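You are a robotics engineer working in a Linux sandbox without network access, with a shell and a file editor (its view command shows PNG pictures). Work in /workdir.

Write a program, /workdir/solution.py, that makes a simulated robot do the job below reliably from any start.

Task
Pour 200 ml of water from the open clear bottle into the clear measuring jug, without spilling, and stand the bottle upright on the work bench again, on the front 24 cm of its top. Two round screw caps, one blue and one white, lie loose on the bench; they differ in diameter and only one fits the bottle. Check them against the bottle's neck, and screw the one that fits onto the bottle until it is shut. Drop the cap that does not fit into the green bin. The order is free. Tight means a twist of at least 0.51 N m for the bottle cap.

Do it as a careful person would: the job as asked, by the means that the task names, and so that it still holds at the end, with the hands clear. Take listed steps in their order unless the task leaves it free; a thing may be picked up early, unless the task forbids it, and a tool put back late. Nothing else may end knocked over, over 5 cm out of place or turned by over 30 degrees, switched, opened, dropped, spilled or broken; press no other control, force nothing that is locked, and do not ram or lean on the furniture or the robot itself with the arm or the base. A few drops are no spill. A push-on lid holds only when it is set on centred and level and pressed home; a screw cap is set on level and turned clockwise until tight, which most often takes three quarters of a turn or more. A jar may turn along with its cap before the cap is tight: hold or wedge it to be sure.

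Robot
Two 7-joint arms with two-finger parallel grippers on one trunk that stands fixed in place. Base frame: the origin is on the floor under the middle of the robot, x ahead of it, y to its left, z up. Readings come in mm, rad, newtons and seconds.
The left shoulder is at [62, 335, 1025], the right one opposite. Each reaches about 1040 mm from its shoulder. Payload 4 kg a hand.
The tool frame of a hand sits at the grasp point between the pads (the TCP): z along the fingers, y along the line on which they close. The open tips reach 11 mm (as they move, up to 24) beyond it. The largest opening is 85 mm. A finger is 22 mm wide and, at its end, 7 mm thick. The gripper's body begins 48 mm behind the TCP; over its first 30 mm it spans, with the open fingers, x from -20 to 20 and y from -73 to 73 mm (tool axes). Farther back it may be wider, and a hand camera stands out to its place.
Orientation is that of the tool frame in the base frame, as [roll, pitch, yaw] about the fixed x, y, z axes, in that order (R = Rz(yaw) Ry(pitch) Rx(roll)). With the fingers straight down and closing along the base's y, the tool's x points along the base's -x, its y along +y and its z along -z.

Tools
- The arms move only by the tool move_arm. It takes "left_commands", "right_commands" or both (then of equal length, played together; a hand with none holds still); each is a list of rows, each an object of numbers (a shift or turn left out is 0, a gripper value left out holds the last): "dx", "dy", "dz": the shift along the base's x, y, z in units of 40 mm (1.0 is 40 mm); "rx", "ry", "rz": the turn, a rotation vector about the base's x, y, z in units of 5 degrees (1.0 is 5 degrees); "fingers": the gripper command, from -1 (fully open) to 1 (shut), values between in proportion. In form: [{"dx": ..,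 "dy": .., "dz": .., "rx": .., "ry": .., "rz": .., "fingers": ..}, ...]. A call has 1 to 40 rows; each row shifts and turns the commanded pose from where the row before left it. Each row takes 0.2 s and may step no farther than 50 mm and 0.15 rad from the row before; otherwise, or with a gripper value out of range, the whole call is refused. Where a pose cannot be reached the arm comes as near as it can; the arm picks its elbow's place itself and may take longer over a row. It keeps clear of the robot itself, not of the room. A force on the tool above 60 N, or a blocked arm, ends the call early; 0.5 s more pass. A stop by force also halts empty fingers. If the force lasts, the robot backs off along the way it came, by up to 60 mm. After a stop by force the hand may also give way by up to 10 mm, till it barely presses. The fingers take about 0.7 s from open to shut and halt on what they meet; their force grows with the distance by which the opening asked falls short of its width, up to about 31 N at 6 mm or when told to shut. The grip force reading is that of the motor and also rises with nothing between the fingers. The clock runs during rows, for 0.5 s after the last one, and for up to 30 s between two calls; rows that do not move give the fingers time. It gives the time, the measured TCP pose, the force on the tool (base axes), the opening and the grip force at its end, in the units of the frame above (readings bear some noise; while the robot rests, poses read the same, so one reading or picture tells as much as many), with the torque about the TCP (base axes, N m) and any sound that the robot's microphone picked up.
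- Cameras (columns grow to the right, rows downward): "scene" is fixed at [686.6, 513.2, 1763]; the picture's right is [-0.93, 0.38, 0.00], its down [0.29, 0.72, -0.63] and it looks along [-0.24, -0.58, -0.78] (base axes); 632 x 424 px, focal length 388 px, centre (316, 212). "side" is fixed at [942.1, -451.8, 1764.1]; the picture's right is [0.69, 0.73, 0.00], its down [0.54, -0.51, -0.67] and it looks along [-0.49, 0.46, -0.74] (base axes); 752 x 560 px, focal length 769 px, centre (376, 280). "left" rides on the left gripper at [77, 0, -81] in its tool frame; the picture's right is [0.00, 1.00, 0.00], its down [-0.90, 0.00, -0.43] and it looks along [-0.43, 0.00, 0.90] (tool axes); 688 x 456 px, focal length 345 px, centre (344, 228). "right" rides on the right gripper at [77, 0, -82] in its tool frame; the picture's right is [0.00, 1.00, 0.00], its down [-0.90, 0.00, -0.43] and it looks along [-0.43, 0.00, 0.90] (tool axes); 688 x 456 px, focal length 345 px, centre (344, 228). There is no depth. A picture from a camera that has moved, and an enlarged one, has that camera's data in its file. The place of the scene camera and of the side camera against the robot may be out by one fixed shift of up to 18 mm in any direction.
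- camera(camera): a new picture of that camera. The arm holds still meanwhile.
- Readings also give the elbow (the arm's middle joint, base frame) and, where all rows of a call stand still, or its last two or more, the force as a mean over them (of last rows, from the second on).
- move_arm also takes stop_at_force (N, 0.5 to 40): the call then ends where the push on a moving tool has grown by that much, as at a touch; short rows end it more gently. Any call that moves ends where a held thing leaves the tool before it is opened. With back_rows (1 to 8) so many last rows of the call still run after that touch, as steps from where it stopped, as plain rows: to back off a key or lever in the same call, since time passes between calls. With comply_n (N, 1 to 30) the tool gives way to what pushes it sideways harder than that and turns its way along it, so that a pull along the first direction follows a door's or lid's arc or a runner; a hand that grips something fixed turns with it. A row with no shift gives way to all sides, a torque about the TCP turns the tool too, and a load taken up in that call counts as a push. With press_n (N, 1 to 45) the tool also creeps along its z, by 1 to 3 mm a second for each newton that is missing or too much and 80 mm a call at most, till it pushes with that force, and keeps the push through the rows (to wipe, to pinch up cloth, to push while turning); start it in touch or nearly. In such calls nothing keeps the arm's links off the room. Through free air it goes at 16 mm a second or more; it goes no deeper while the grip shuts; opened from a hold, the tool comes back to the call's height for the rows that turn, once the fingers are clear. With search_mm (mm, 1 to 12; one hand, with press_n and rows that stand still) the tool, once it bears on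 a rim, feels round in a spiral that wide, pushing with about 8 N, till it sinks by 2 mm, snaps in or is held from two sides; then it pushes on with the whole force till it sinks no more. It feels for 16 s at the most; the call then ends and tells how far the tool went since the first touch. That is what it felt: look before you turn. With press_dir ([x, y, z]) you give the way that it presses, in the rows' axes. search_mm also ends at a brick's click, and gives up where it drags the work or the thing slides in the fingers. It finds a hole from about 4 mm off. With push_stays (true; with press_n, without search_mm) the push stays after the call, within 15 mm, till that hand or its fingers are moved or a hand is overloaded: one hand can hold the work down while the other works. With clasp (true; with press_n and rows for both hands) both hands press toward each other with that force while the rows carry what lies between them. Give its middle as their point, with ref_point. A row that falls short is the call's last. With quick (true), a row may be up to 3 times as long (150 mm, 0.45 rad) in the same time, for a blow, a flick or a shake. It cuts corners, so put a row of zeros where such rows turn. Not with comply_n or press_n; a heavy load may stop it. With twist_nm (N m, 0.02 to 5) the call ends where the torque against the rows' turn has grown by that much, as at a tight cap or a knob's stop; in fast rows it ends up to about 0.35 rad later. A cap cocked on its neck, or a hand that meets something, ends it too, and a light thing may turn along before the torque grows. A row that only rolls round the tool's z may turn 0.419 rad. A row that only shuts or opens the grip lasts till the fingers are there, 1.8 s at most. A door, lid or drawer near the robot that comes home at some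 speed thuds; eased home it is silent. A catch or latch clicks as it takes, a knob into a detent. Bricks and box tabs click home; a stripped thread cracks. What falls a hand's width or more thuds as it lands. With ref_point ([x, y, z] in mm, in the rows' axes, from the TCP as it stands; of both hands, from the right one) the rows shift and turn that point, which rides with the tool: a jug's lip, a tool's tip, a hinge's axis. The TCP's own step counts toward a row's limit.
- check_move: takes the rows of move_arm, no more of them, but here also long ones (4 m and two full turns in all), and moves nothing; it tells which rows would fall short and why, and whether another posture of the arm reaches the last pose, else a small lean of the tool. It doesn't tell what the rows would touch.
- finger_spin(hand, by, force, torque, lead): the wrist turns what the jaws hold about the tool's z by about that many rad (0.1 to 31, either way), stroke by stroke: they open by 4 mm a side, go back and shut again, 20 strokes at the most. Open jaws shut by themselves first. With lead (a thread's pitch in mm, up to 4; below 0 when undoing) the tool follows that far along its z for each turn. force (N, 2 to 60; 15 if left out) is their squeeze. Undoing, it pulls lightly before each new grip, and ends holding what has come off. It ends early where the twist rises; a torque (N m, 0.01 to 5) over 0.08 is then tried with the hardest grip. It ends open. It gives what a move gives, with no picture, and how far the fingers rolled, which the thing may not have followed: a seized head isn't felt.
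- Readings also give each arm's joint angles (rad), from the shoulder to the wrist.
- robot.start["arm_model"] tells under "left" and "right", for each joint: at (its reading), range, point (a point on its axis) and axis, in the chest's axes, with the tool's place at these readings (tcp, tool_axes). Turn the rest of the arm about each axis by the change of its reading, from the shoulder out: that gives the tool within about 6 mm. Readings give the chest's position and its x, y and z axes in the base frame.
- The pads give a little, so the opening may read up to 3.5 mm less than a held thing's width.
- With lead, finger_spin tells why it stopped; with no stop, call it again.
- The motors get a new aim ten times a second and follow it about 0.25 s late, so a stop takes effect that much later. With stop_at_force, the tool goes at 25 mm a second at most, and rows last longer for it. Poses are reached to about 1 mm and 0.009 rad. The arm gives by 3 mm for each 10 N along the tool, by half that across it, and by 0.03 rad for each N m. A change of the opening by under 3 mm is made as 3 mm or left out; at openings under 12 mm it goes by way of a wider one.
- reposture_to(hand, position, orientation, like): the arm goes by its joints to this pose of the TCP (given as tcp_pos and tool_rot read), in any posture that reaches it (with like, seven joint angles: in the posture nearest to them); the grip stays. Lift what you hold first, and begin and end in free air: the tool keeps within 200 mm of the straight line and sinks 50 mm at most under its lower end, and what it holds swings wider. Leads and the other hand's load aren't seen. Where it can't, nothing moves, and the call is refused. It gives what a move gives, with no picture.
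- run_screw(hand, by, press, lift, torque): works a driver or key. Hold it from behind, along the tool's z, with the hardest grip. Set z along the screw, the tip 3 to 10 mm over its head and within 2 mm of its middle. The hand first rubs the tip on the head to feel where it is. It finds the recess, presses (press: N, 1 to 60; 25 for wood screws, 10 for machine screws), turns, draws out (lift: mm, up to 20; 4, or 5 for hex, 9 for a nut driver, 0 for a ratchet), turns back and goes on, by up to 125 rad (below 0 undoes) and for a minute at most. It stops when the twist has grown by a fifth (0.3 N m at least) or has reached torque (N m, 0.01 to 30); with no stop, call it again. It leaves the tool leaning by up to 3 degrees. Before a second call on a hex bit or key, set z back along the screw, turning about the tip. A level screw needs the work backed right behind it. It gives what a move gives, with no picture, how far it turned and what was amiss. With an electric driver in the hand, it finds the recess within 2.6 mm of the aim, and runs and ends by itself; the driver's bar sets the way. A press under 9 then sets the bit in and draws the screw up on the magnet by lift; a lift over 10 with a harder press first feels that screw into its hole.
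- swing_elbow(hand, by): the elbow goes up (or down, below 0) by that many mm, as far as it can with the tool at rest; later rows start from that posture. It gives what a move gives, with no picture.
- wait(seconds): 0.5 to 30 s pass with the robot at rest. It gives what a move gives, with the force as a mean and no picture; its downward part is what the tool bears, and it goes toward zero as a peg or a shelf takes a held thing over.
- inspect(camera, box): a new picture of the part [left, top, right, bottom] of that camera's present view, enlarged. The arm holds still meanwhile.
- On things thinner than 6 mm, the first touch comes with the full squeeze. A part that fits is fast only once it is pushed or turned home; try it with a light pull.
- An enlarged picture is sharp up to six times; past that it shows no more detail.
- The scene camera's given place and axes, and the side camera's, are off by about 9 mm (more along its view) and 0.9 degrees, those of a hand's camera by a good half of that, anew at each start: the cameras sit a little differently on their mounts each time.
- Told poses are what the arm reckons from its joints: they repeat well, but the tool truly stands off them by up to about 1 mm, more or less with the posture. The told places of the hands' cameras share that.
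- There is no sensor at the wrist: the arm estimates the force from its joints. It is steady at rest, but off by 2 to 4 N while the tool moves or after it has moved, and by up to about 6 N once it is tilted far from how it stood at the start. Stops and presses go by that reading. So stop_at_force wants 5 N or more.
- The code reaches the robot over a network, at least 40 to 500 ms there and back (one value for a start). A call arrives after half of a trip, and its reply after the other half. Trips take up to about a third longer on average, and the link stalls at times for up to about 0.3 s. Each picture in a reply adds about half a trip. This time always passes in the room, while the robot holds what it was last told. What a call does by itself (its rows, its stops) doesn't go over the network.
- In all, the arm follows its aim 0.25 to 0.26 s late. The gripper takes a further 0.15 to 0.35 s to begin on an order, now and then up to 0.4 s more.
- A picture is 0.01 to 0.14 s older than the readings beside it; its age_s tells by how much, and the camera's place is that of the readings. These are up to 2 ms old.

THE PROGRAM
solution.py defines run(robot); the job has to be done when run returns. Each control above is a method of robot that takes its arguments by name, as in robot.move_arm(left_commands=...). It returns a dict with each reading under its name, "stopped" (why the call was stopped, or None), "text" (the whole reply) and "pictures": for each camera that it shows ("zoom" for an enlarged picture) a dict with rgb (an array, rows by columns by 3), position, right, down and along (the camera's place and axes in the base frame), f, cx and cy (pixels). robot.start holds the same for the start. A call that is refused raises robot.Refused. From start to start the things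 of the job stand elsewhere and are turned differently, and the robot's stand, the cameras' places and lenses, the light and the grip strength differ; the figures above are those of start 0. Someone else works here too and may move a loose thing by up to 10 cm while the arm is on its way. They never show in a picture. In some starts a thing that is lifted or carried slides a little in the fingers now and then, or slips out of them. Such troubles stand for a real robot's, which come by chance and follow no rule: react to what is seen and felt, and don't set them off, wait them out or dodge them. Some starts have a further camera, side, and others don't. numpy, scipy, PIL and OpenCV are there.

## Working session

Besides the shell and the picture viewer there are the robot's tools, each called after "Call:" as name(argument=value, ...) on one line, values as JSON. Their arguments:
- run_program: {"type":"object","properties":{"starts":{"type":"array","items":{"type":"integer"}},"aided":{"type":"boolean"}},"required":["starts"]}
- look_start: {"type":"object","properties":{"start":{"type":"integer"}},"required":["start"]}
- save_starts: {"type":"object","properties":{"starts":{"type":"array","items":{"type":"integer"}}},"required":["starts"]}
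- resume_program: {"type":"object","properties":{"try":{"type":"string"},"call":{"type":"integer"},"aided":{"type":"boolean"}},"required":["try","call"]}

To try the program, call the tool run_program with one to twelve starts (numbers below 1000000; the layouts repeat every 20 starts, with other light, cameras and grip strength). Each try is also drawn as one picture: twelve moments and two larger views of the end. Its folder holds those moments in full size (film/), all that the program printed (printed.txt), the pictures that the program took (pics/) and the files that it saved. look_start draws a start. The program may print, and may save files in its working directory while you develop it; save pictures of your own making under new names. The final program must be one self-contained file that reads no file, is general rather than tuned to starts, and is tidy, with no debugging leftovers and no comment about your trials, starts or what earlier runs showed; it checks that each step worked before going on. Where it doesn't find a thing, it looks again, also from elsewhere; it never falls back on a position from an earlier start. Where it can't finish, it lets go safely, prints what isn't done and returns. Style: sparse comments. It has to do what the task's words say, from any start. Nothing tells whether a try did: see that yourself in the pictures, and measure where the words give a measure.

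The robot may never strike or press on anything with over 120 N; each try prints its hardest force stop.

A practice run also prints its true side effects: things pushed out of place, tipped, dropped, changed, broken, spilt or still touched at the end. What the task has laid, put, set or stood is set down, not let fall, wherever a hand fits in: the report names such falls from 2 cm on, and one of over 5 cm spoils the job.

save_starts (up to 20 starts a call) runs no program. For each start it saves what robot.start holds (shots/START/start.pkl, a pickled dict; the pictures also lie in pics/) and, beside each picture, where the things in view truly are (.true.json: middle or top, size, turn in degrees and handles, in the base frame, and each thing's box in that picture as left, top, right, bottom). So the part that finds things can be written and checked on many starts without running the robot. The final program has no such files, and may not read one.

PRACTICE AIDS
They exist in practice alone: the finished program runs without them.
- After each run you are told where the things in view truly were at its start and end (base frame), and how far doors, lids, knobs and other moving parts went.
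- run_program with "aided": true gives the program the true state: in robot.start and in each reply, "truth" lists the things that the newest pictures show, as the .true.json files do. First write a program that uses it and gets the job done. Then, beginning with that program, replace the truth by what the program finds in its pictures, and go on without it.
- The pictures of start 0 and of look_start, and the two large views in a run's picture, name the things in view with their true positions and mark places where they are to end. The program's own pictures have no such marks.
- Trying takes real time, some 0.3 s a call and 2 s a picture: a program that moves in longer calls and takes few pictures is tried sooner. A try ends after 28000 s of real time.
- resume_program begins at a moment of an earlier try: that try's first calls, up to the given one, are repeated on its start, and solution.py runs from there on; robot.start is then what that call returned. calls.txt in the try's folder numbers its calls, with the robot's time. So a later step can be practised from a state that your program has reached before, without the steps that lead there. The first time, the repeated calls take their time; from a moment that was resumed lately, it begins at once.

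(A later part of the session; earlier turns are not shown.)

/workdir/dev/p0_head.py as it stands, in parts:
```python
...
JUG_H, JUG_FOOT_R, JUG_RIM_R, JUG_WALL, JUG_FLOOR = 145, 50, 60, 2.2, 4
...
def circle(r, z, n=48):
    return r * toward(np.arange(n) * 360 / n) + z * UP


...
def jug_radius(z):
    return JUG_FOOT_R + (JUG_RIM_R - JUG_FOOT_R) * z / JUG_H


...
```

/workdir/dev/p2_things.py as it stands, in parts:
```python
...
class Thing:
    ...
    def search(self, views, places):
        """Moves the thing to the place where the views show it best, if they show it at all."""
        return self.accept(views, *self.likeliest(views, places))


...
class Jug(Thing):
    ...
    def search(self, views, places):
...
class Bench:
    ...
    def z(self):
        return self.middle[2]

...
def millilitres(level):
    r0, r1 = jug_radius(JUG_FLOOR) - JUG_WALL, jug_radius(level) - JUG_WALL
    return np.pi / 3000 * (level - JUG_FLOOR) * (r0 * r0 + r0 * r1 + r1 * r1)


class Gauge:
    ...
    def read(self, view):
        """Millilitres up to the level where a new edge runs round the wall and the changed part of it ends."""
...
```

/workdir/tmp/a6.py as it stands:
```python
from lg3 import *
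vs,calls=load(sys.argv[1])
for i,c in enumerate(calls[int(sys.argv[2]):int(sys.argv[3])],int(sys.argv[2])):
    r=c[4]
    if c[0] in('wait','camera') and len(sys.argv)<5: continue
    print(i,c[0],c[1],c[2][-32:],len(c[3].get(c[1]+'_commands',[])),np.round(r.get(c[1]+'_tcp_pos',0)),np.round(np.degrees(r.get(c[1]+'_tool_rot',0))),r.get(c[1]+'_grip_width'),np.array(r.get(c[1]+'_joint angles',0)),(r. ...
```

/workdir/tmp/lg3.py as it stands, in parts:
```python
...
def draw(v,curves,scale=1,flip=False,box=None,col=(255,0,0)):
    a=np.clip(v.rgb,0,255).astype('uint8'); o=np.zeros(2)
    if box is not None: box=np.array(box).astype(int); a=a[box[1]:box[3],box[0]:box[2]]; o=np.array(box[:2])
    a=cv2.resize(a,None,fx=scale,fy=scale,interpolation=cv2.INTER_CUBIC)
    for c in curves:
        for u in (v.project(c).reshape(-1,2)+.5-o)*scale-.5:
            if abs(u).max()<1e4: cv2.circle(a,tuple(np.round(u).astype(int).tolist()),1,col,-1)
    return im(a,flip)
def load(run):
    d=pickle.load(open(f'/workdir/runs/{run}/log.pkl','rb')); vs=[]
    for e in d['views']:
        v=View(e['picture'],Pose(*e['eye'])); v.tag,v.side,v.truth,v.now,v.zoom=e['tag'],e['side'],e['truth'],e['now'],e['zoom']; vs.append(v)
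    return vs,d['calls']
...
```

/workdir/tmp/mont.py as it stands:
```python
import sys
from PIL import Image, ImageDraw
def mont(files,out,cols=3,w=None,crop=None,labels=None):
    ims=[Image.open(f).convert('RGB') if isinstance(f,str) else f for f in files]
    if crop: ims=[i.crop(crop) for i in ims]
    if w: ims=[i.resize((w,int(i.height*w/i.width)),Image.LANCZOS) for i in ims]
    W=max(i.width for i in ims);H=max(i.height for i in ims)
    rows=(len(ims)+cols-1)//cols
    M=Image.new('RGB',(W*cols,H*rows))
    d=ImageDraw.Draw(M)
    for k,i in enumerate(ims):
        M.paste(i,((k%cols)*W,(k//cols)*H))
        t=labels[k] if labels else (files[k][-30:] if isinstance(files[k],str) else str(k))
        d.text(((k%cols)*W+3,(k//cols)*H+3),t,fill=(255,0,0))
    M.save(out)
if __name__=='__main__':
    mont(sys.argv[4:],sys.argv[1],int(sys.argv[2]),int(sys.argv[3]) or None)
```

Call:
run_program(starts=[20,21,22,24,26,27,28,29], aided=true)

```text
start 20: the program ran to its end; ended at 497 s after 293 calls; force stops 0; side effects: none; picture: runs/018_start20/film.png
truly, at the start (base frame, mm): water bottle middle [589.0, -1.0, 979.0], turned 41.0 degrees; measuring jug middle [587.0, -279.0, 952.0], turned -86.0 degrees; bench front edge top [500.0, -100.0, 880.0], turned 180.0 degrees; canister cap middle [480.0, -80.0, 888.0], turned 180.0 degrees; passed bin middle [657.0, 162.0, 910.0], turned 44.0 degrees; bottle cap middle [480.0, 120.0, 888.0], turned 180.0 degrees; green start button middle [695.0, -210.0, 961.0], slid to -0.0 (shut 0.0, open 4.0)
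truly, at the end (base frame, mm): water bottle middle [488.0, 299.0, 979.0], turned 21.0 degrees; measuring jug middle [517.0, -284.0, 952.0], turned -84.0 degrees; bench front edge top [500.0, -100.0, 880.0], turned 180.0 degrees; canister cap middle [656.0, 161.0, 892.0], turned 179.0 degrees; passed bin middle [657.0, 162.0, 910.0], turned 44.0 degrees; bottle cap middle [488.0, 299.0, 1074.0], turned -52.0 degrees; tester power switch middle [697.0, -390.0, 966.0], turned to 0.0 degrees (shut 0.0, open 90.0); green start button middle [695.0, -210.0, 961.0], slid to -0.0 (shut 0.0, open 4.0); rework bin middle [730.0, 335.0, 910.0], turned 180.0 degrees; test probes middle [842.0, -297.0, 960.0], slid to -0.0 (shut 0.0, open 3.0)
truly, parts that move: green start button slides from 0 (shut) to 4 (open) mm: -0 at the start, -0 to -0 on the way, -0 at the end; yellow read button slides from 0 (shut) to 4 (open) mm: -0 at the start, -0 to -0 on the way, -0 at the end; tester power switch turns from 0 (shut) to 90 (open) degrees: 0 at the start, 0 to 0 on the way, 0 at the end; tester lid turns from 0 (shut) to 100 (open) degrees: 100 at the start, 100 to 100 on the way, 100 at the end; test probes slides from 0 (shut) to 3 (open) mm: -0 at the start, -0 to -0 on the way, -0 at the end
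The collar of the neck is 42 mm wide: the blue cap (41 mm) fits, the white cap (48 mm) does not.
Trouble: the jug is not seen where it was.
Poured 202 ml.
The job is done.

start 21: the program ran to its end; ended at 543 s after 315 calls; force stops 0; side effects: none; picture: runs/018_start21/film.png
truly, at the start (base frame, mm): water bottle middle [642.0, -76.0, 979.0], turned 180.0 degrees; measuring jug middle [614.0, -323.0, 952.0], turned 165.0 degrees; bench front edge top [550.0, -150.0, 880.0], turned 180.0 degrees; canister cap middle [530.0, -130.0, 888.0], turned 180.0 degrees; passed bin middle [780.0, 150.0, 910.0], turned 180.0 degrees; bottle cap middle [530.0, 70.0, 888.0], turned 180.0 degrees
truly, at the end (base frame, mm): water bottle middle [538.0, 261.0, 979.0], turned 140.0 degrees; measuring jug middle [614.0, -323.0, 952.0], turned 165.0 degrees; bench front edge top [550.0, -150.0, 880.0], turned 180.0 degrees; canister cap middle [798.0, 148.0, 892.0], turned -90.0 degrees; passed bin middle [780.0, 150.0, 910.0], turned 180.0 degrees; bottle cap middle [538.0, 261.0, 1073.0], turned -55.0 degrees; tester power switch middle [747.0, -440.0, 966.0], turned to 0.0 degrees (shut 0.0, open 90.0); green start button middle [745.0, -260.0, 961.0], slid to -0.0 (shut 0.0, open 4.0)
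truly, parts that move: yellow read button slides from 0 (shut) to 4 (open) mm: -0 at the start, -0 to -0 on the way, -0 at the end; green start button slides from 0 (shut) to 4 (open) mm: -0 at the start, -0 to -0 on the way, -0 at the end; tester power switch turns from 0 (shut) to 90 (open) degrees: 0 at the start, 0 to 0 on the way, 0 at the end; tester lid turns from 0 (shut) to 100 (open) degrees: 100 at the start, 100 to 100 on the way, 100 at the end
The collar of the neck is 42 mm wide: the blue cap (41 mm) fits, the white cap (48 mm) does not.
Poured 200 ml.
Trouble: the white cap has slipped out of the hand.
The job is done.

start 22: the program ran to its end; ended at 404 s after 238 calls; force stops 0; side effects: none; picture: runs/018_start22/film.png
truly, at the start (base frame, mm): water bottle middle [585.0, 54.0, 979.0], turned 40.0 degrees; measuring jug middle [558.0, -213.0, 952.0], turned 11.0 degrees; bench front edge top [500.0, -100.0, 880.0], turned 180.0 degrees; canister cap middle [480.0, -80.0, 888.0], turned 180.0 degrees; passed bin middle [730.0, 200.0, 910.0], turned 180.0 degrees; bottle cap middle [480.0, 120.0, 888.0], turned 180.0 degrees
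truly, at the end (base frame, mm): water bottle middle [488.0, 299.0, 979.0], turned 20.0 degrees; measuring jug middle [558.0, -213.0, 952.0], turned 11.0 degrees; bench front edge top [500.0, -100.0, 880.0], turned 180.0 degrees; canister cap middle [751.0, 199.0, 892.0], turned 139.0 degrees; passed bin middle [730.0, 200.0, 910.0], turned 180.0 degrees; bottle cap middle [488.0, 299.0, 1074.0], turned -56.0 degrees; tester power switch middle [697.0, -390.0, 966.0], turned to 0.0 degrees (shut 0.0, open 90.0); green start button middle [695.0, -210.0, 961.0], slid to -0.0 (shut 0.0, open 4.0); rework bin middle [730.0, 335.0, 910.0], turned 180.0 degrees; test probes middle [842.0, -297.0, 960.0], slid to -0.0 (shut 0.0, open 3.0)
truly, parts that move: yellow read button slides from 0 (shut) to 4 (open) mm: -0 at the start, -0 to -0 on the way, -0 at the end; green start button slides from 0 (shut) to 4 (open) mm: -0 at the start, -0 to -0 on the way, -0 at the end; tester power switch turns from 0 (shut) to 90 (open) degrees: 0 at the start, 0 to 0 on the way, 0 at the end; tester lid turns from 0 (shut) to 100 (open) degrees: 100 at the start, 100 to 100 on the way, 100 at the end; test probes slides from 0 (shut) to 3 (open) mm: -0 at the start, -0 to -0 on the way, -0 at the end
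The collar of the neck is 41 mm wide: the blue cap (41 mm) fits, the white cap (48 mm) does not.
Poured 197 ml.
The job is done.

start 24: the program ran to its end; ended at 673 s after 392 calls; force stops 0; side effects: none; picture: runs/018_start24/film.png
truly, at the start (base frame, mm): water bottle middle [569.0, -88.0, 979.0], turned -80.0 degrees; measuring jug middle [581.0, -302.0, 952.0], turned -74.0 degrees; bench front edge top [500.0, -100.0, 880.0], turned 180.0 degrees; canister cap middle [480.0, -80.0, 888.0], turned 180.0 degrees; passed bin middle [693.0, 186.0, 910.0], turned 176.0 degrees; bottle cap middle [480.0, 120.0, 888.0], turned 180.0 degrees
truly, at the end (base frame, mm): water bottle middle [487.0, 300.0, 979.0], turned -89.0 degrees; measuring jug middle [581.0, -302.0, 952.0], turned -74.0 degrees; bench front edge top [500.0, -100.0, 880.0], turned 180.0 degrees; canister cap middle [674.0, 185.0, 892.0], turned -54.0 degrees; passed bin middle [693.0, 186.0, 910.0], turned 176.0 degrees; bottle cap middle [487.0, 300.0, 1074.0], turned -47.0 degrees; tester power switch middle [697.0, -390.0, 966.0], turned to 0.0 degrees (shut 0.0, open 90.0); green start button middle [695.0, -210.0, 961.0], slid to -0.0 (shut 0.0, open 4.0); rework bin middle [730.0, 335.0, 910.0], turned 180.0 degrees
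truly, parts that move: yellow read button slides from 0 (shut) to 4 (open) mm: -0 at the start, -0 to -0 on the way, -0 at the end; green start button slides from 0 (shut) to 4 (open) mm: -0 at the start, -0 to -0 on the way, -0 at the end; tester power switch turns from 0 (shut) to 90 (open) degrees: 0 at the start, 0 to 0 on the way, 0 at the end; tester lid turns from 0 (shut) to 100 (open) degrees: 100 at the start, 100 to 100 on the way, 100 at the end; test probes slides from 0 (shut) to 3 (open) mm: -0 at the start, -0 to -0 on the way, -0 at the end
The collar of the neck is 41 mm wide: the blue cap (41 mm) fits, the white cap (48 mm) does not.
Trouble: the bottle has slipped out of the hand.
Poured 200 ml.
Trouble: the white cap has slipped out of the hand.
The job is done.

start 26: the program ran to its end; ended at 450 s after 234 calls; force stops 0; side effects: none; picture: runs/018_start26/film.png
truly, at the start (base frame, mm): water bottle middle [584.0, -74.0, 979.0], turned 177.0 degrees; measuring jug middle [559.0, -263.0, 952.0], turned 95.0 degrees; bench front edge top [500.0, -100.0, 880.0], turned 180.0 degrees; canister cap middle [480.0, -80.0, 888.0], turned 180.0 degrees; passed bin middle [703.0, 172.0, 910.0], turned 35.0 degrees; bottle cap middle [480.0, 120.0, 888.0], turned 180.0 degrees
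truly, at the end (base frame, mm): water bottle middle [489.0, 299.0, 979.0], turned 150.0 degrees; measuring jug middle [559.0, -263.0, 952.0], turned 95.0 degrees; bench front edge top [500.0, -100.0, 880.0], turned 180.0 degrees; canister cap middle [720.0, 178.0, 892.0], turned 167.0 degrees; passed bin middle [703.0, 172.0, 910.0], turned 35.0 degrees; bottle cap middle [489.0, 299.0, 1074.0], turned -47.0 degrees; tester power switch middle [697.0, -390.0, 966.0], turned to 0.0 degrees (shut 0.0, open 90.0); green start button middle [695.0, -210.0, 961.0], slid to -0.0 (shut 0.0, open 4.0); rework bin middle [730.0, 335.0, 910.0], turned 180.0 degrees; test probes middle [842.0, -297.0, 960.0], slid to -0.0 (shut 0.0, open 3.0)
truly, parts that move: yellow read button slides from 0 (shut) to 4 (open) mm: -0 at the start, -0 to -0 on the way, -0 at the end; green start button slides from 0 (shut) to 4 (open) mm: -0 at the start, -0 to -0 on the way, -0 at the end; tester power switch turns from 0 (shut) to 90 (open) degrees: 0 at the start, 0 to 0 on the way, 0 at the end; tester lid turns from 0 (shut) to 100 (open) degrees: 100 at the start, 100 to 100 on the way, 100 at the end; test probes slides from 0 (shut) to 3 (open) mm: -0 at the start, -0 to -0 on the way, -0 at the end
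The collar of the neck is 41 mm wide: the blue cap (41 mm) fits, the white cap (48 mm) does not.
Poured 207 ml.
The job is done.

start 27: the program ran to its end; ended at 533 s after 315 calls; force stops 0; side effects: none; picture: runs/018_start27/film.png
truly, at the start (base frame, mm): water bottle middle [603.0, 61.0, 979.0], turned -133.0 degrees; measuring jug middle [545.0, -200.0, 952.0], turned 180.0 degrees; bench front edge top [500.0, -100.0, 880.0], turned 180.0 degrees; canister cap middle [480.0, -80.0, 888.0], turned 180.0 degrees; passed bin middle [730.0, 200.0, 910.0], turned 180.0 degrees; bottle cap middle [480.0, 120.0, 888.0], turned 180.0 degrees; green start button middle [695.0, -210.0, 961.0], slid to -0.0 (shut 0.0, open 4.0)
truly, at the end (base frame, mm): water bottle middle [487.0, 298.0, 979.0], turned -149.0 degrees; measuring jug middle [545.0, -200.0, 952.0], turned 180.0 degrees; bench front edge top [500.0, -100.0, 880.0], turned 180.0 degrees; canister cap middle [749.0, 201.0, 892.0], turned 21.0 degrees; passed bin middle [730.0, 200.0, 910.0], turned 180.0 degrees; bottle cap middle [487.0, 298.0, 1073.0], turned -51.0 degrees; tester power switch middle [697.0, -390.0, 966.0], turned to 0.0 degrees (shut 0.0, open 90.0); green start button middle [695.0, -210.0, 961.0], slid to -0.0 (shut 0.0, open 4.0); rework bin middle [730.0, 335.0, 910.0], turned 180.0 degrees
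truly, parts that move: green start button slides from 0 (shut) to 4 (open) mm: -0 at the start, -0 to -0 on the way, -0 at the end; yellow read button slides from 0 (shut) to 4 (open) mm: -0 at the start, -0 to -0 on the way, -0 at the end; tester power switch turns from 0 (shut) to 90 (open) degrees: 0 at the start, 0 to 0 on the way, 0 at the end; tester lid turns from 0 (shut) to 100 (open) degrees: 100 at the start, 100 to 100 on the way, 100 at the end; test probes slides from 0 (shut) to 3 (open) mm: -0 at the start, -0 to -0 on the way, -0 at the end
The collar of the neck is 42 mm wide: the blue cap (41 mm) fits, the white cap (48 mm) does not.
Poured 209 ml.
Trouble: the white cap has slipped out of the hand.
The job is done.

start 28: the program ran to its end; ended at 418 s after 240 calls; force stops 0; side effects: none; picture: runs/018_start28/film.png
truly, at the start (base frame, mm): water bottle middle [557.0, -32.0, 979.0], turned -93.0 degrees; measuring jug middle [580.0, -299.0, 952.0], turned 61.0 degrees; bench front edge top [500.0, -150.0, 880.0], turned 180.0 degrees; canister cap middle [480.0, -130.0, 888.0], turned 180.0 degrees; passed bin middle [691.0, 106.0, 910.0], turned 79.0 degrees; bottle cap middle [480.0, 70.0, 888.0], turned 180.0 degrees
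truly, at the end (base frame, mm): water bottle middle [485.0, 262.0, 979.0], turned -103.0 degrees; measuring jug middle [580.0, -299.0, 952.0], turned 61.0 degrees; bench front edge top [500.0, -150.0, 880.0], turned 180.0 degrees; canister cap middle [692.0, 107.0, 892.0], turned 179.0 degrees; passed bin middle [691.0, 106.0, 910.0], turned 79.0 degrees; bottle cap middle [485.0, 262.0, 1074.0], turned -49.0 degrees; tester power switch middle [697.0, -440.0, 966.0], turned to 0.0 degrees (shut 0.0, open 90.0); green start button middle [695.0, -260.0, 961.0], slid to -0.0 (shut 0.0, open 4.0)
truly, parts that move: yellow read button slides from 0 (shut) to 4 (open) mm: -0 at the start, -0 to -0 on the way, -0 at the end; green start button slides from 0 (shut) to 4 (open) mm: -0 at the start, -0 to -0 on the way, -0 at the end; tester power switch turns from 0 (shut) to 90 (open) degrees: 0 at the start, 0 to 0 on the way, 0 at the end; tester lid turns from 0 (shut) to 100 (open) degrees: 100 at the start, 100 to 100 on the way, 100 at the end; test probes slides from 0 (shut) to 3 (open) mm: -0 at the start, -0 to -0 on the way, -0 at the end
The collar of the neck is 41 mm wide: the blue cap (41 mm) fits, the white cap (48 mm) does not.
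Poured 201 ml.
The job is done.

start 29: the program ran to its end; ended at 482 s after 236 calls; force stops 0; side effects: none; picture: runs/018_start29/film.png
truly, at the start (base frame, mm): water bottle middle [621.0, -65.0, 979.0], turned 66.0 degrees; measuring jug middle [578.0, -277.0, 952.0], turned 171.0 degrees; bench front edge top [550.0, -100.0, 880.0], turned 180.0 degrees; canister cap middle [530.0, -80.0, 888.0], turned 180.0 degrees; passed bin middle [684.0, 149.0, 910.0], turned -86.0 degrees; bottle cap middle [530.0, 120.0, 888.0], turned 180.0 degrees
truly, at the end (base frame, mm): water bottle middle [538.0, 338.0, 979.0], turned 51.0 degrees; measuring jug middle [578.0, -277.0, 952.0], turned 171.0 degrees; bench front edge top [550.0, -100.0, 880.0], turned 180.0 degrees; canister cap middle [675.0, 153.0, 892.0], turned 173.0 degrees; passed bin middle [684.0, 149.0, 910.0], turned -86.0 degrees; bottle cap middle [538.0, 338.0, 1073.0], turned -56.0 degrees; tester power switch middle [747.0, -390.0, 966.0], turned to 0.0 degrees (shut 0.0, open 90.0); green start button middle [745.0, -210.0, 961.0], slid to -0.0 (shut 0.0, open 4.0)
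truly, parts that move: yellow read button slides from 0 (shut) to 4 (open) mm: -0 at the start, -0 to -0 on the way, -0 at the end; green start button slides from 0 (shut) to 4 (open) mm: -0 at the start, -0 to -0 on the way, -0 at the end; tester power switch turns from 0 (shut) to 90 (open) degrees: 0 at the start, 0 to 0 on the way, 0 at the end; tester lid turns from 0 (shut) to 100 (open) degrees: 100 at the start, 100 to 100 on the way, 100 at the end
The collar of the neck is 42 mm wide: the blue cap (41 mm) fits, the white cap (47 mm) does not.
Poured 209 ml.
The job is done.
```

```bash
cd /workdir; for s in 21 24 27; do echo == $s; grep -vE ' pour [0-9]|survey |cap on neck|spin|^chest|^stopped' runs/018_start$s/notes.txt | sed -e 's/array//g' | cut -c1-190; done; for s in 27 29 26; do echo == $s; grep -E ' pour [0-9]|still|gauge' runs/018_start$s/notes.txt | cut -d' ' -f3-7 | tr '\n' ';'; echo; done
```

```text
== 21
123.0 #71 bottle slide [-3.  0.  1.] 0.39569238
132.2 #76 bottle slide [ 7.  0. -2.] 0.40255216
136.8 #81 gauge [ 628.  -326.   879.8] 0.45
164.2 #120 still 199.57
172.9 #124 bottle slide [-1.  0.  2.] 0.3595688
188.8 #128 touch [537.7 258.8 881.5]
261.2 #165 open side 1.0190234 -0.03
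291.9 #184 neck [536.3 260.  880.6] [ 0.9  0.7 25.3]
297.1 #186 seat True [  0.3   0.3 198.3]
301.4 #187 felt [  1.6   0.6 189.1] stopped in row 3 (left hand): it sank and bears again, or is held from two sides; the commanded pose is now the measured one .3, 1024.9]
390.1 #221 stopped attempt/bin_spare_cap/approach stopped in row 6 (left hand): the held thing left the tool; the commanded pose is now the measured one
390.1 #221 TROUBLE bin_spare_cap the white cap has slipped out of the hand
462.4 #276 search white cap 10 (([760.9, -83.4, 880.6]), 3.485224298621045) (([845. , 217.9, 880.6]), 1.1585813964522003) 78
462.4 #276 surveyed [] [([-0.3, -0.5]), ([-0.4,  0.2]), ([ 0.8, -0.1]), None, ([-0.1, -0.4])]
536.8 #311 in bin 0.93 [21.1 -0.6  0. ]
== 24
123.6 #69 stopped attempt/fill_jug/pour/take_bottle stopped in row 5 (left hand): the held thing left the tool; the commanded pose is now the measured one
123.6 #69 TROUBLE fill_jug the bottle has slipped out of the hand
198.6 #124 surveyed [] [([0.4, 0.3]), ([-0.3,  0.3]), ([1.1, 0.2]), ([0.4, 0.2]), ([ 0.4, -0.1])]
259.8 #155 bottle slide [ -4.   0. -14.] 0.49260637
267.4 #160 bottle slide [-7.  0. -1.] 0.55289173
272.4 #165 gauge [ 577.6 -287.5  880.2] 0.61
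298.6 #198 still 199.81
306.6 #202 bottle slide [-6.  0.  0.] 0.5081059
322.7 #206 touch [487.2 300.  889.7]
392.8 #243 open side 1.0397459 0.14
424.1 #262 neck [486.9 300.4 879.6] [ 0.2 -0.5 24.5]
430.2 #264 seat True [  0.2   0.2 189.5]
523.4 #298 stopped attempt/bin_spare_cap/approach stopped in row 6 (left hand): the held thing left the tool; the commanded pose is now the measured one
523.4 #298 TROUBLE bin_spare_cap the white cap has slipped out of the hand
593.9 #353 search white cap 10 (([488. ,  40.9, 879.6]), 4.637154355586404) (([ 769.1, -196.1,  879.6]), 0.7649051348127979) 72
593.9 #353 surveyed [] [([ 1.5, -0.1]), ([-0.7,  1.1]), ([1.3, 0.8]), None, ([2. , 0.9])]
668.8 #388 in bin 0.95 [-19.1  -0.4   0. ]
== 27
121.2 #71 bottle slide [-1.  0.  1.] 0.38008258
129.1 #76 bottle slide [-3.  0. -5.] 0.44287774
133.9 #81 gauge [ 560.  -200.1  880.3] 0.56
161.4 #120 still 209.08
169.3 #124 bottle slide [-3.  0.  0.] 0.41491923
184.0 #128 touch [486.4 299.7 887.9]
255.3 #165 open side 1.0534067 0.01
285.1 #184 neck [485.5 296.9 879. ] [ 0.9 -0.1 21.6]
290.2 #186 seat True [  0.6  -0.5 199.1]
294.2 #187 felt [  1.7   0.4 189.7] stopped in row 3 (left hand): it sank and bears again, or is held from two sides; the commanded pose is now the measured one .1, 1024.7]
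386.2 #221 stopped attempt/bin_spare_cap/approach stopped in row 15 (left hand): the held thing left the tool; the commanded pose is now the measured one
386.2 #221 TROUBLE bin_spare_cap the white cap has slipped out of the hand
454.4 #276 search white cap 10 (([582. ,  70.7, 879. ]), 5.5057387129821045) (([645.3, 347. , 879. ]), 1.209036420314053) 168
454.4 #276 surveyed [] [([ 0.6, -0.7]), ([ 0. , -0.1]), ([0.5, 0.2]), None, ([ 1. , -0.3])]
527.4 #311 in bin 0.92 [19.1  2.2  0. ]
== 27
gauge [ 560.  -200.1;pour 68.0 2 27 2;pour 70.0 6 45 6;pour 72.0 2 57 2;pour 74.0 3 65 3;pour 76.0 4 68 4;pour 78.0 2 72 2;pour 80.0 2 74 2;pour 82.0 0 74 0;pour 84.0 21 76 21;pour 86.0 42 77 42;pour 88.0 84 78 84;pour 89.48 120 71 118;pour 90.0 148 53 148;pour 90.17 167 38 167;pour 90.22 173 27 167;pour 90.44 181 22 178;pour 90.58 188 17 189;pour 90.62 196 12 197;still 209.08;
== 29
gauge [ 593.5 -278.2 ;pour 68.0 4 22 4;pour 70.0 4 35 4;pour 72.0 4 43 4;pour 74.0 4 45 4;pour 76.0 2 49 2;pour 78.0 5 49 5;pour 80.0 3 49 3;pour 82.0 2 50 2;pour 84.0 41 50 41;pour 86.0 80 49 76;pour 88.0 118 51 113;pour 89.26 150 44 148;pour 89.69 175 31 177;pour 89.73 190 18 192;pour 89.73 205 10 212;still 209.31;
== 26
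gauge [ 560.1 -276.8 ;pour 68.0 1 22 1;pour 70.0 2 36 2;pour 72.0 0 45 0;pour 74.0 3 50 3;pour 76.0 0 53 0;pour 78.0 0 54 0;pour 80.0 0 55 0;pour 82.0 39 56 39;pour 84.0 79 54 74;pour 86.0 119 55 117;pour 87.08 146 48 143;pour 87.51 171 32 171;pour 87.63 188 20 190;pour 87.63 203 12 209;still 206.75;
```

```bash
cd /workdir; sed -i "s/t\['name'\]=='canister cap'/t['name']==os.environ.get('N','canister cap')/" tmp/a6.py; N='water bottle' python3 tmp/a6.py 018_start24 64 76 | cut -c1-300
```

```text
65 move_arm left ll_jug/pour/take_bottle/approach 3 [570. -90. 976.] [-180.  -80.  -65.] 85.1 [ 0.18  0.8  -0.26  1.99  0.87 -1.01 -0.16]   [[569.0, -88.0, 979.0]]
66 move_arm left ttempt/fill_jug/pour/take_bottle 1 [570. -90. 976.] [180. -80. -65.] 68.9 [ 0.18  0.81 -0.26  1.99  0.87 -1.01 -0.16]   [[568.0, -88.0, 979.0]]
67 move_arm left ttempt/fill_jug/pour/take_bottle 2 [570. -90. 990.] [180. -80. -65.] 68.9 [ 0.17  0.77 -0.26  1.99  0.88 -0.99 -0.19]   [[568.0, -88.0, 993.0]]
68 move_arm left ttempt/fill_jug/pour/take_bottle 8 [ 570.  -90. 1081.] [-180.  -80.  -66.] 35.3 [ 0.14  0.57 -0.3   1.94  1.   -0.85 -0.43] stopped in row 5 (left hand): the held thing left the tool; the commanded pose i  [[577.0, -98.0, 980.0]]
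69 move_arm right attempt/recover/clear_hands 1 [ 474. -408.  977.] [ 180.   47. -130.] 85.1 [ 0.05  0.59  1.16  2.04 -1.22  1.6  -0.63]   [[577.0, -98.0, 980.0]]
70 move_arm left attempt/recover/clear_hands 1 [ 570.  -90. 1081.] [-180.  -80.  -66.] 61.6 [ 0.14  0.57 -0.3   1.94  1.   -0.84 -0.43]   [[579.0, -97.0, 979.0]]
71 move_arm left mpt/recover/clear_hands/withdraw 2 [ 570.  -89. 1099.] [-180.  -80.  -66.] 61.6 [ 0.13  0.54 -0.32  1.92  1.03 -0.81 -0.5 ]   [[579.0, -97.0, 979.0]]
72 check_move left mpt/recover/clear_hands/withdraw 1 0 0.0 None 0  every row is in reach [[579.0, -97.0, 979.0]]
73 move_arm left mpt/recover/clear_hands/withdraw 11 [ 470.  350. 1201.] [-180.  -80.  -75.] 61.6 [-0.78  0.44 -0.03  1.63  1.99 -1.9  -0.96]   [[579.0, -97.0, 979.0]]
74 move_arm right mpt/recover/clear_hands/withdraw 7 [ 474. -408. 1126.] [ 180.   47. -130.] 85.1 [ 0.23  0.33  1.3   1.76 -1.05  1.7  -1.07]   [[579.0, -97.0, 979.0]]
75 check_move right mpt/recover/clear_hands/withdraw 1 0 0.0 None 0  every row is in reach [[579.0, -97.0, 979.0]]
```

```bash
cd /workdir; for d in runs/015_start* runs/018_start*; do echo -n "$d: "; grep -E ' pour [0-9]|still' $d/notes.txt | awk '{print $3=="still" ? "STILL " $4 : $5"/"$6"/"$7"@"$1}' | tail -5 | tr '\n' ' '; echo; done; grep -n "ml" old/v2_dev/p4* | head; ls tmp | head -100
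```

```text
runs/015_start12: 145/50/144@155.2 166/38/166@156.5 181/26/182@157.8 193/16/194@159.2 STILL 198.66 
runs/015_start13: 176/30/172@142.8 188/22/191@143.8 191/15/189@144.9 201/11/205@146.0 STILL 201.46 
runs/015_start15: 150/43/147@160.0 168/32/166@161.5 177/23/172@162.9 196/17/204@164.3 STILL 198.56 
runs/015_start16: 147/50/143@222.8 169/36/170@224.2 183/24/184@225.6 193/15/194@226.9 STILL 199.63 
runs/015_start18: 160/34/156@182.7 178/22/176@184.7 192/14/192@186.6 200/8/202@188.4 STILL 206.19 
runs/015_start19: 148/50/146@152.0 167/37/167@153.3 181/26/182@154.5 192/17/194@155.8 STILL 196.57 
runs/015_start3: 171/36/172@144.6 184/24/186@145.8 192/17/191@146.9 198/12/198@148.0 STILL 201.82 
runs/015_start5: 184/24/186@141.9 189/17/188@142.8 191/13/188@143.7 200/11/204@144.7 STILL 196.36 
runs/018_start20: 142/56/140@229.3 165/42/167@230.5 182/28/185@231.7 195/18/198@233.0 STILL 201.69 
runs/018_start21: 180/26/181@156.3 188/18/188@157.4 191/13/189@158.5 193/10/187@159.7 STILL 199.57 
runs/018_start22: 147/60/151@148.3 164/43/163@149.3 179/31/182@150.3 192/22/197@151.3 STILL 196.55 
runs/018_start24: 156/47/156@290.0 171/33/170@291.2 182/23/181@292.5 192/16/194@293.8 STILL 199.81 
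runs/018_start26: 146/48/143@168.2 171/32/171@169.9 188/20/190@171.5 203/12/209@173.0 STILL 206.75 
runs/018_start27: 173/27/167@153.4 181/22/178@154.5 188/17/189@155.6 196/12/197@156.8 STILL 209.08 
runs/018_start28: 171/37/173@155.0 181/25/178@156.2 189/17/188@157.4 195/12/196@158.6 STILL 200.84 
runs/018_start29: 150/44/148@179.2 175/31/177@180.8 190/18/192@182.5 205/10/212@184.2 STILL 209.31 
206:            raise Trouble(f'only about {self.poured:.0f} ml were poured')
225:        print(f'Poured {self.poured:.0f} ml.')
229:        arm, ml_per_degree, lag = self.left, 21.5, 3.0
234:                step = np.clip(0.7 * (WANTED_ML + 10 - self.poured - pending) / ml_per_degree, 0, 2)
235:                tilt, pending = tilt + step, pending + step * ml_per_degree
a.txt
a1.py
a2.py
a3.py
a3_014_start13.txt
a3_014_start15.txt
a3_014_start16.txt
a3_014_start17.txt
a3_015_start18.txt
a4.py
a5.py
a6.py
a7.py
a8.py
b.txt
ed.py
f1.py
f2.py
f3.py
g1.py
g2.py
g3.py
g4.py
g5.py
g6.py
h1.py
j1.py
j2.py
j3.py
j4.py
j5.py
k1.py
k2.py
k3.py
k4.py
lay.py
lg.py
lg2.py
lg3.py
m1.png
m2.png
mont.py
n1.py
n2.py
n3.py
o0.txt
o1.txt
off.py
plansim.py
prof.py
ps2.py
ps3.py
ps4.py
q.py
r1.py
r2.py
r3.py
r4.py
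r5.py
r6.py
r7.py
r8.py
survey.pkl
t1.py
t2.py
```

```bash
cd /workdir; cat > tmp/a9.py <<'E'
from lg3 import *
import re
ims=[]
for run in ('018_start27','018_start22','018_start20','018_start28'):
    vs,calls=load(run); z=[v for v in vs if v.zoom]
    foot=np.array([float(x) for x in re.search(r'gauge \[([^\]]*)\]',open(f'runs/{run}/notes.txt').read()).group(1).split()])
    L=np.arange(4,80,.05); ml=millilitres(L)
    cs=[foot+circle(jug_radius(np.interp(m,ml,L))-d,np.interp(m,ml,L),40) for m,d in ((125,0),(200,JUG_WALL),(250,0))]
    ims.append(draw(z[-1],cs,1,flip=True,col=(0,0,255)))
mont(ims,'tmp/m1.png',2)
E
python3 tmp/a9.py
```

```text
(no output)
```

View /workdir/tmp/m1.png

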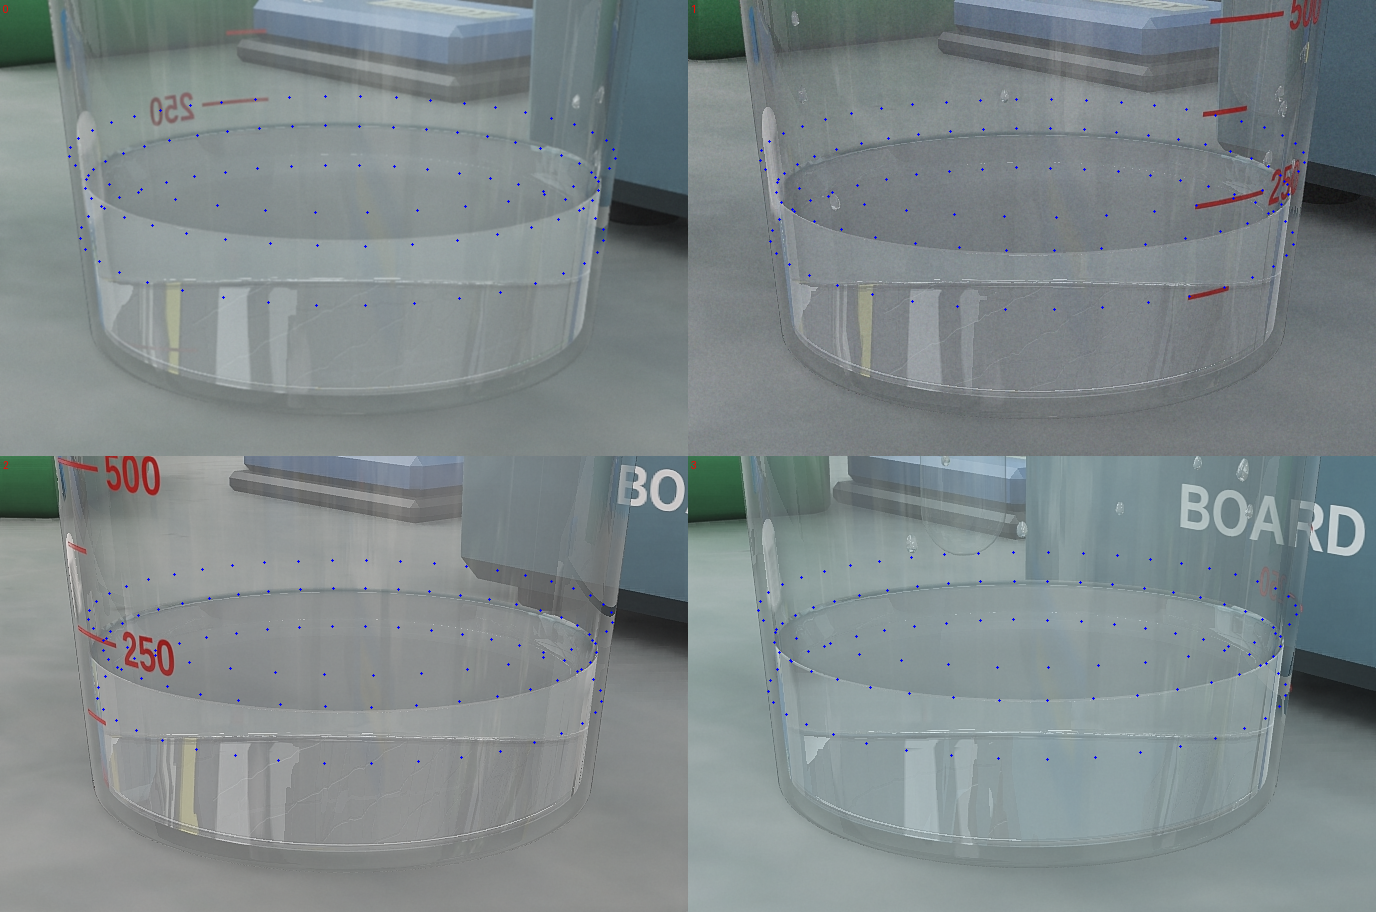

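```bash
cd /workdir && wc -l dev/*.py && cat mk.sh && cat dev/p0_head.py && cat dev/p1_view.py
```

```text
  149 dev/base.py
   82 dev/calib.py
   29 dev/e1.py
   34 dev/e2.py
   86 dev/e3.py
   73 dev/e4.py
   19 dev/e5.py
   43 dev/exp_lib.py
   56 dev/kin.py
  119 dev/p0_head.py
  178 dev/p1_view.py
  373 dev/p2_things.py
  205 dev/p3_arm.py
  529 dev/p4_job.py
   66 dev/p9_dev.py
   17 dev/s1.py
   32 dev/x_drop.py
   14 dev/x_flip.py
 2104 total
#!/bin/bash
# mk.sh dry|wet [extra]: development build
cd /workdir
{ cat dev/p[0-8]_*.py; [ "$1" = dry ] && echo "DRY = True" || echo "DRY = False"; cat dev/p9_dev.py; [ -n "$2" ] && cat $2; } > solution.py
python3 -c "import solution" && wc -l solution.py
"""Pours 200 ml into the jug, stands the bottle, screws on the cap that fits and bins the other."""
import itertools
from collections import namedtuple
from functools import cached_property

import cv2
import numpy as np
from scipy.ndimage import gaussian_filter1d
from scipy.optimize import least_squares
from scipy.spatial.transform import Rotation as Rot

UP = np.array([0.0, 0.0, 1.0])
LEFT = np.array([0.0, 1.0, 0.0])
FLAT = np.array([1.0, 1.0, 0.0])

WANTED_ML = 200
TIGHT_NM = 0.75
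FRONT_STRIP = 240

# Sizes in mm.
BOTTLE_R, BOTTLE_H, NECK_R, SEAT_Z = 36, 198, 18, 188
COLLAR_R, COLLAR_BAND, COLLAR_Z = 21, 3.6, 180.5
BOTTLE_OUTLINE = (0, 133, 177, BOTTLE_H + 6), (BOTTLE_R, BOTTLE_R, COLLAR_R, COLLAR_R)
JUG_H, JUG_FOOT_R, JUG_RIM_R, JUG_WALL, JUG_FLOOR = 145, 50, 60, 2.2, 4
CAP_H = 16
BIN_HALF, BIN_H = np.array([80, 57.5]), 60


class Trouble(Exception):
    thing = None


class Hopeless(Trouble):
    """Trying again would not help."""


class Missing(Trouble):
    def __init__(self, thing):
        super().__init__(f'the {thing.name} is not seen where it was')
        self.thing = thing


def norm(v):
    return np.linalg.norm(v, axis=-1)


def unit(v):
    return v / np.maximum(norm(v), 1e-9)[..., None]


def rotv(v):
    return Rot.from_rotvec(v).as_matrix()


def logv(R):
    return Rot.from_matrix(R).as_rotvec()


def toward(heading):
    a = np.radians(heading)
    return np.stack([np.cos(a), np.sin(a), 0 * a], -1)


def bearing(v):
    return np.degrees(np.arctan2(v[1], v[0]))


def turned(degrees, axis=UP):
    return rotv(np.radians(degrees) * axis)


def aim(heading, dip, roll=0):
    """Tool axes with the fingers toward a heading and dipped below level; at roll 0 the camera is on top."""
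    z = toward(heading) * np.cos(np.radians(dip)) - UP * np.sin(np.radians(dip))
    y = toward(heading - 90)
    return turned(roll, z) @ np.column_stack([np.cross(y, z), y, z])


def circle(r, z, n=48):
    return r * toward(np.arange(n) * 360 / n) + z * UP


def grid(*axes):
    return np.stack(np.meshgrid(*axes, indexing='ij'), -1)


def span(half, step):
    return np.arange(-round(half / step), round(half / step) + 1) * step


def jug_radius(z):
    return JUG_FOOT_R + (JUG_RIM_R - JUG_FOOT_R) * z / JUG_H


class Pose(namedtuple('Pose', 'p R')):
    def __matmul__(self, other):
        return Pose(self.place(other.p), self.R @ other.R)

    @property
    def inverse(self):
        return Pose(-self.p @ self.R, self.R.T)

    def place(self, points):
        return self.p + points @ self.R.T

    def shifted(self, by):
        return Pose(self.p + by, self.R)

    def back(self, mm):
        return self.shifted(-mm * self.R[:, 2])

    def step_to(self, other):
        return other.p - self.p, logv(other.R @ self.R.T)

    def line_to(self, other, mm):
        """Even steps of at most mm that end at the other pose."""
        shift, turn = self.step_to(other)
        count = int(norm(shift) / mm) + 1
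        return [Pose(self.p + shift * k / count, rotv(turn * k / count) @ self.R) for k in range(1, count + 1)]


# ---------------------------------------------------------------- pictures

def sample(image, uv):
    """The image's values at these pixels; zero outside it."""
    flat = uv.reshape(-1, 2).astype(np.float32)
    padded = np.resize(flat, (len(flat) // 1024 + 1, 1024, 2))
    out = cv2.remap(image, padded, None, cv2.INTER_LINEAR)
    return out.reshape(-1, *image.shape[2:])[:len(flat)].reshape(uv.shape[:-1] + image.shape[2:])


def blur(image, sigma):
    return cv2.GaussianBlur(np.float32(image), (0, 0), sigma)


def camera_pose(picture):
    axes = np.column_stack([picture['right'], picture['down'], picture['along']])
    return Pose(np.array(picture['position'], float), Rot.from_matrix(axes).as_matrix())


class View:
    """A picture with its lens and the pose of its camera."""

    def __init__(self, picture, eye):
        self.picture, self.eye = picture, eye
        self.f, self.centre = picture['f'], np.array([picture['cx'], picture['cy']]) - 0.5
        self.size = np.array(picture['rgb'].shape[1::-1])

    @property
    def rgb(self):
        return np.float32(self.picture['rgb'])

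    def within(self, frame):
        return View(self.picture, frame.inverse @ self.eye)

    def project(self, P):
        q = (P - self.eye.p) @ self.eye.R
        return self.centre + self.f * q[..., :2] / np.maximum(q[..., 2:], 1e-3)

    def shows(self, P):
        uv = self.project(P)
        return ((uv > 1) & (uv < self.size - 2)).all(-1)

    def shows_lit(self, P):
        """Whether the points are in the picture and not behind anything as dark as the fingers."""
        return sample(self.rgb, self.project(P)).max(-1) > 85

    def box_round(self, P):
        uv = self.project(P)
        return np.r_[np.maximum(uv.min(0) - 6, 0), np.minimum(uv.max(0) + 6, self.size)]

    @cached_property
    def grain(self):
        """Direction of the edge at each pixel, as a doubled angle; faint edges count almost like strong ones."""
        smooth = blur(np.log(self.rgb + 12), 0.9)
        gy, gx = np.gradient(smooth, axis=(0, 1))
        power = (gx * gx + gy * gy).sum(2)
        field = np.dstack([(gx * gx - gy * gy).sum(2), (2 * gx * gy).sum(2)])
        return blur(field / (power + max(4 * np.percentile(power, 30), 6e-5))[..., None], 1.0)

    def tint(self, channel, others):
        rgb = self.rgb
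        own, rest, light = rgb[..., channel], rgb[..., others].max(2), rgb.sum(2)
        tint = blur((own - rest) / (own + rest + 20), 0.7)
        return tint - np.median(tint[light >= np.percentile(light, 60)])

    @cached_property
    def blue(self):
        return np.clip(self.tint(2, [0]) / 0.15, 0, 1)

    @cached_property
    def green(self):
        return np.clip(self.tint(1, [0, 2]) / 0.06 - 0.7, 0, 1)

    @cached_property
    def white(self):
        return np.log(self.rgb.min(2) + 12) / 0.16 - 4 * self.blue

    def along(self, curve):
        """How well edges run along a curve [..., point, 3], at each of its points, from -1 to 1."""
        uv = self.project(curve)
        tx, ty = np.moveaxis(unit(np.gradient(uv, axis=-2)), -1, 0)
        field = sample(self.grain, uv)
        return field[..., 0] * (ty * ty - tx * tx) - field[..., 1] * 2 * tx * ty

    def edges_near(self, image, P, across, reach):
        """Steepest rise of the image within reach (px) of each point: its pixel, the way across, its slope."""
        uv = self.project(P)
        t = unit(self.project(P + 0.1 * across[0]) - uv)
        n = t[:, ::-1] * [1, -1]
        n *= np.sign(((self.project(P + 0.1 * across[1]) - uv) * n).sum(1))[:, None]
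        steps = span(reach, 0.1)
        q = uv[:, None] + n[:, None] * steps[:, None]
        rise = sample(image, q + 0.8 * n[:, None]) - sample(image, q - 0.8 * n[:, None])
        rise = rise if rise.ndim == 2 else norm(rise)
        top = np.maximum(rise - 0.8 * rise.max(1, keepdims=True), 1e-9)
        return uv + n * (top @ steps / top.sum(1))[:, None], n, rise.max(1) * self.shows(P)


def pad_edges():
    """Points on the edges of the open finger pads (tool axes), with the way along and toward the bright side."""
    lines = [((-11, 42.6, -18), (-11, 42.6, 6), (-1, 0, 0)), ((-7, 42.6, 11), (7, 42.6, 11), (0, 0, 1)),
             ((11, 45, 7.47), (11, 48, 7.47), (0, 0, 1)), ((11, 44, -24), (11, 44, 5), (0, 1, 0)),
             ((11, 45, -26.44), (11, 48, -26.44), (0, 0, 1)), ((11, 49.07, -24), (11, 49.07, -8), (0, -1, 0))]
    rows = [(P, unit(b - a), bright) for a, b, bright in np.array(lines)
            for P in np.linspace(a, b, max(5, int(norm(b - a) / 1.5)))]
    return np.moveaxis(np.concatenate([rows, np.multiply(rows, [1, -1, 1])]), 1, 0)


def mount_error(views, mount):
    """How a hand camera sits off its told mount, from the open finger pads that all its pictures show."""
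    view = View(dict(views[0].picture, rgb=np.mean([v.rgb for v in views], 0)), mount)
    grey = view.rgb.mean(2)
    P, *across = pad_edges()
    n = view.edges_near(grey, P, across, 1)[1]

    def contrast(shifts):
        uv, soft = view.project(P - (shifts @ mount.R.T)[:, None]), blur(grey, 1.5)
        return np.clip(sample(soft, uv + 1.5 * n) - sample(soft, uv - 1.5 * n), -15, 15).sum(1)

    def moved(x):
        view.eye = mount @ Pose(x[:3], rotv(x[3:6]))
        return view

    def misses(x):
        off = ((moved(x).project(P) - seen) * n).sum(1) + x[6] * np.clip(slope / 30, 0, 1)
        return np.r_[off * np.clip(slope / 8, 0, 1), x[3:6] / 0.03, x[6]]

    x = np.r_[best_of(contrast, grid(span(12, 0.8), span(12, 0.8), span(18, 1.2)))[0], 0, 0, 0, 0]
    for reach in (4, 2.5, 2, 2):
        seen, n, slope = moved(x).edges_near(blur(grey, 0.7), P, across, reach)
        x = least_squares(misses, x, loss='cauchy', f_scale=0.25, x_scale=[1] * 3 + [0.01] * 3 + [1]).x
    if np.median(abs(misses(x))) > 0.5:
        raise Trouble('a hand camera does not show the fingers where they should be')
    return Pose(x[:3], rotv(x[3:6]))


def outline_score(views, curves):
    return sum(v.along(curves).mean(-1) for v in views)


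def best_of(score, points):
    """The point with the highest score, and that score."""
    points = points.reshape(-1, 3)
    scores = np.concatenate([score(part) for part in np.array_split(points, len(points) // 2000 + 1)])
    return points[scores.argmax()], scores.max()


def climb(score, point, steps):
    """Refines a point on ever finer grids; returns it with its score."""
    for scale in (1, 0.4, 0.16):
        point, top = best_of(score, point + scale * grid(*[span(3, 1) * step if step else [0] for step in steps]))
    return point, top


def area(centre, half, step):
    half = np.broadcast_to(half, 2)
    return centre + grid(span(half[0], step), span(half[1], step), [0]).reshape(-1, 3)


def fit_disc(views, top, r, free):
    """Fits a circle [x, y, z, r, tilt about x, about y] to the edges near it; free lists what may change."""
    x = np.r_[top, r, 0, 0]
    out = circle(1, 0, 72)

    def misses(values):
        x[free] = values
        rim = Pose(x[:3], rotv([*x[4:], 0])).place(x[3] * out)
        return np.concatenate([((v.project(rim) - uv) * n).sum(1) * np.clip(slope / 12, 0, 1)
                               for v, (uv, n, slope) in zip(views, seen)])

    for reach in (2.5, 1.2, 0.8):
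        rim = Pose(x[:3], rotv([*x[4:], 0])).place(x[3] * out)
        seen = [v.edges_near(blur(v.rgb, 0.7), rim, (np.cross(UP, out), out),
                             max(reach * v.f / norm(v.eye.p - x[:3]), 1.5)) for v in views]
        x[free] = least_squares(misses, x[free], loss='cauchy', f_scale=0.4, x_scale='jac').x
    return Pose(x[:3], rotv([*x[4:], 0])), x[3]
```

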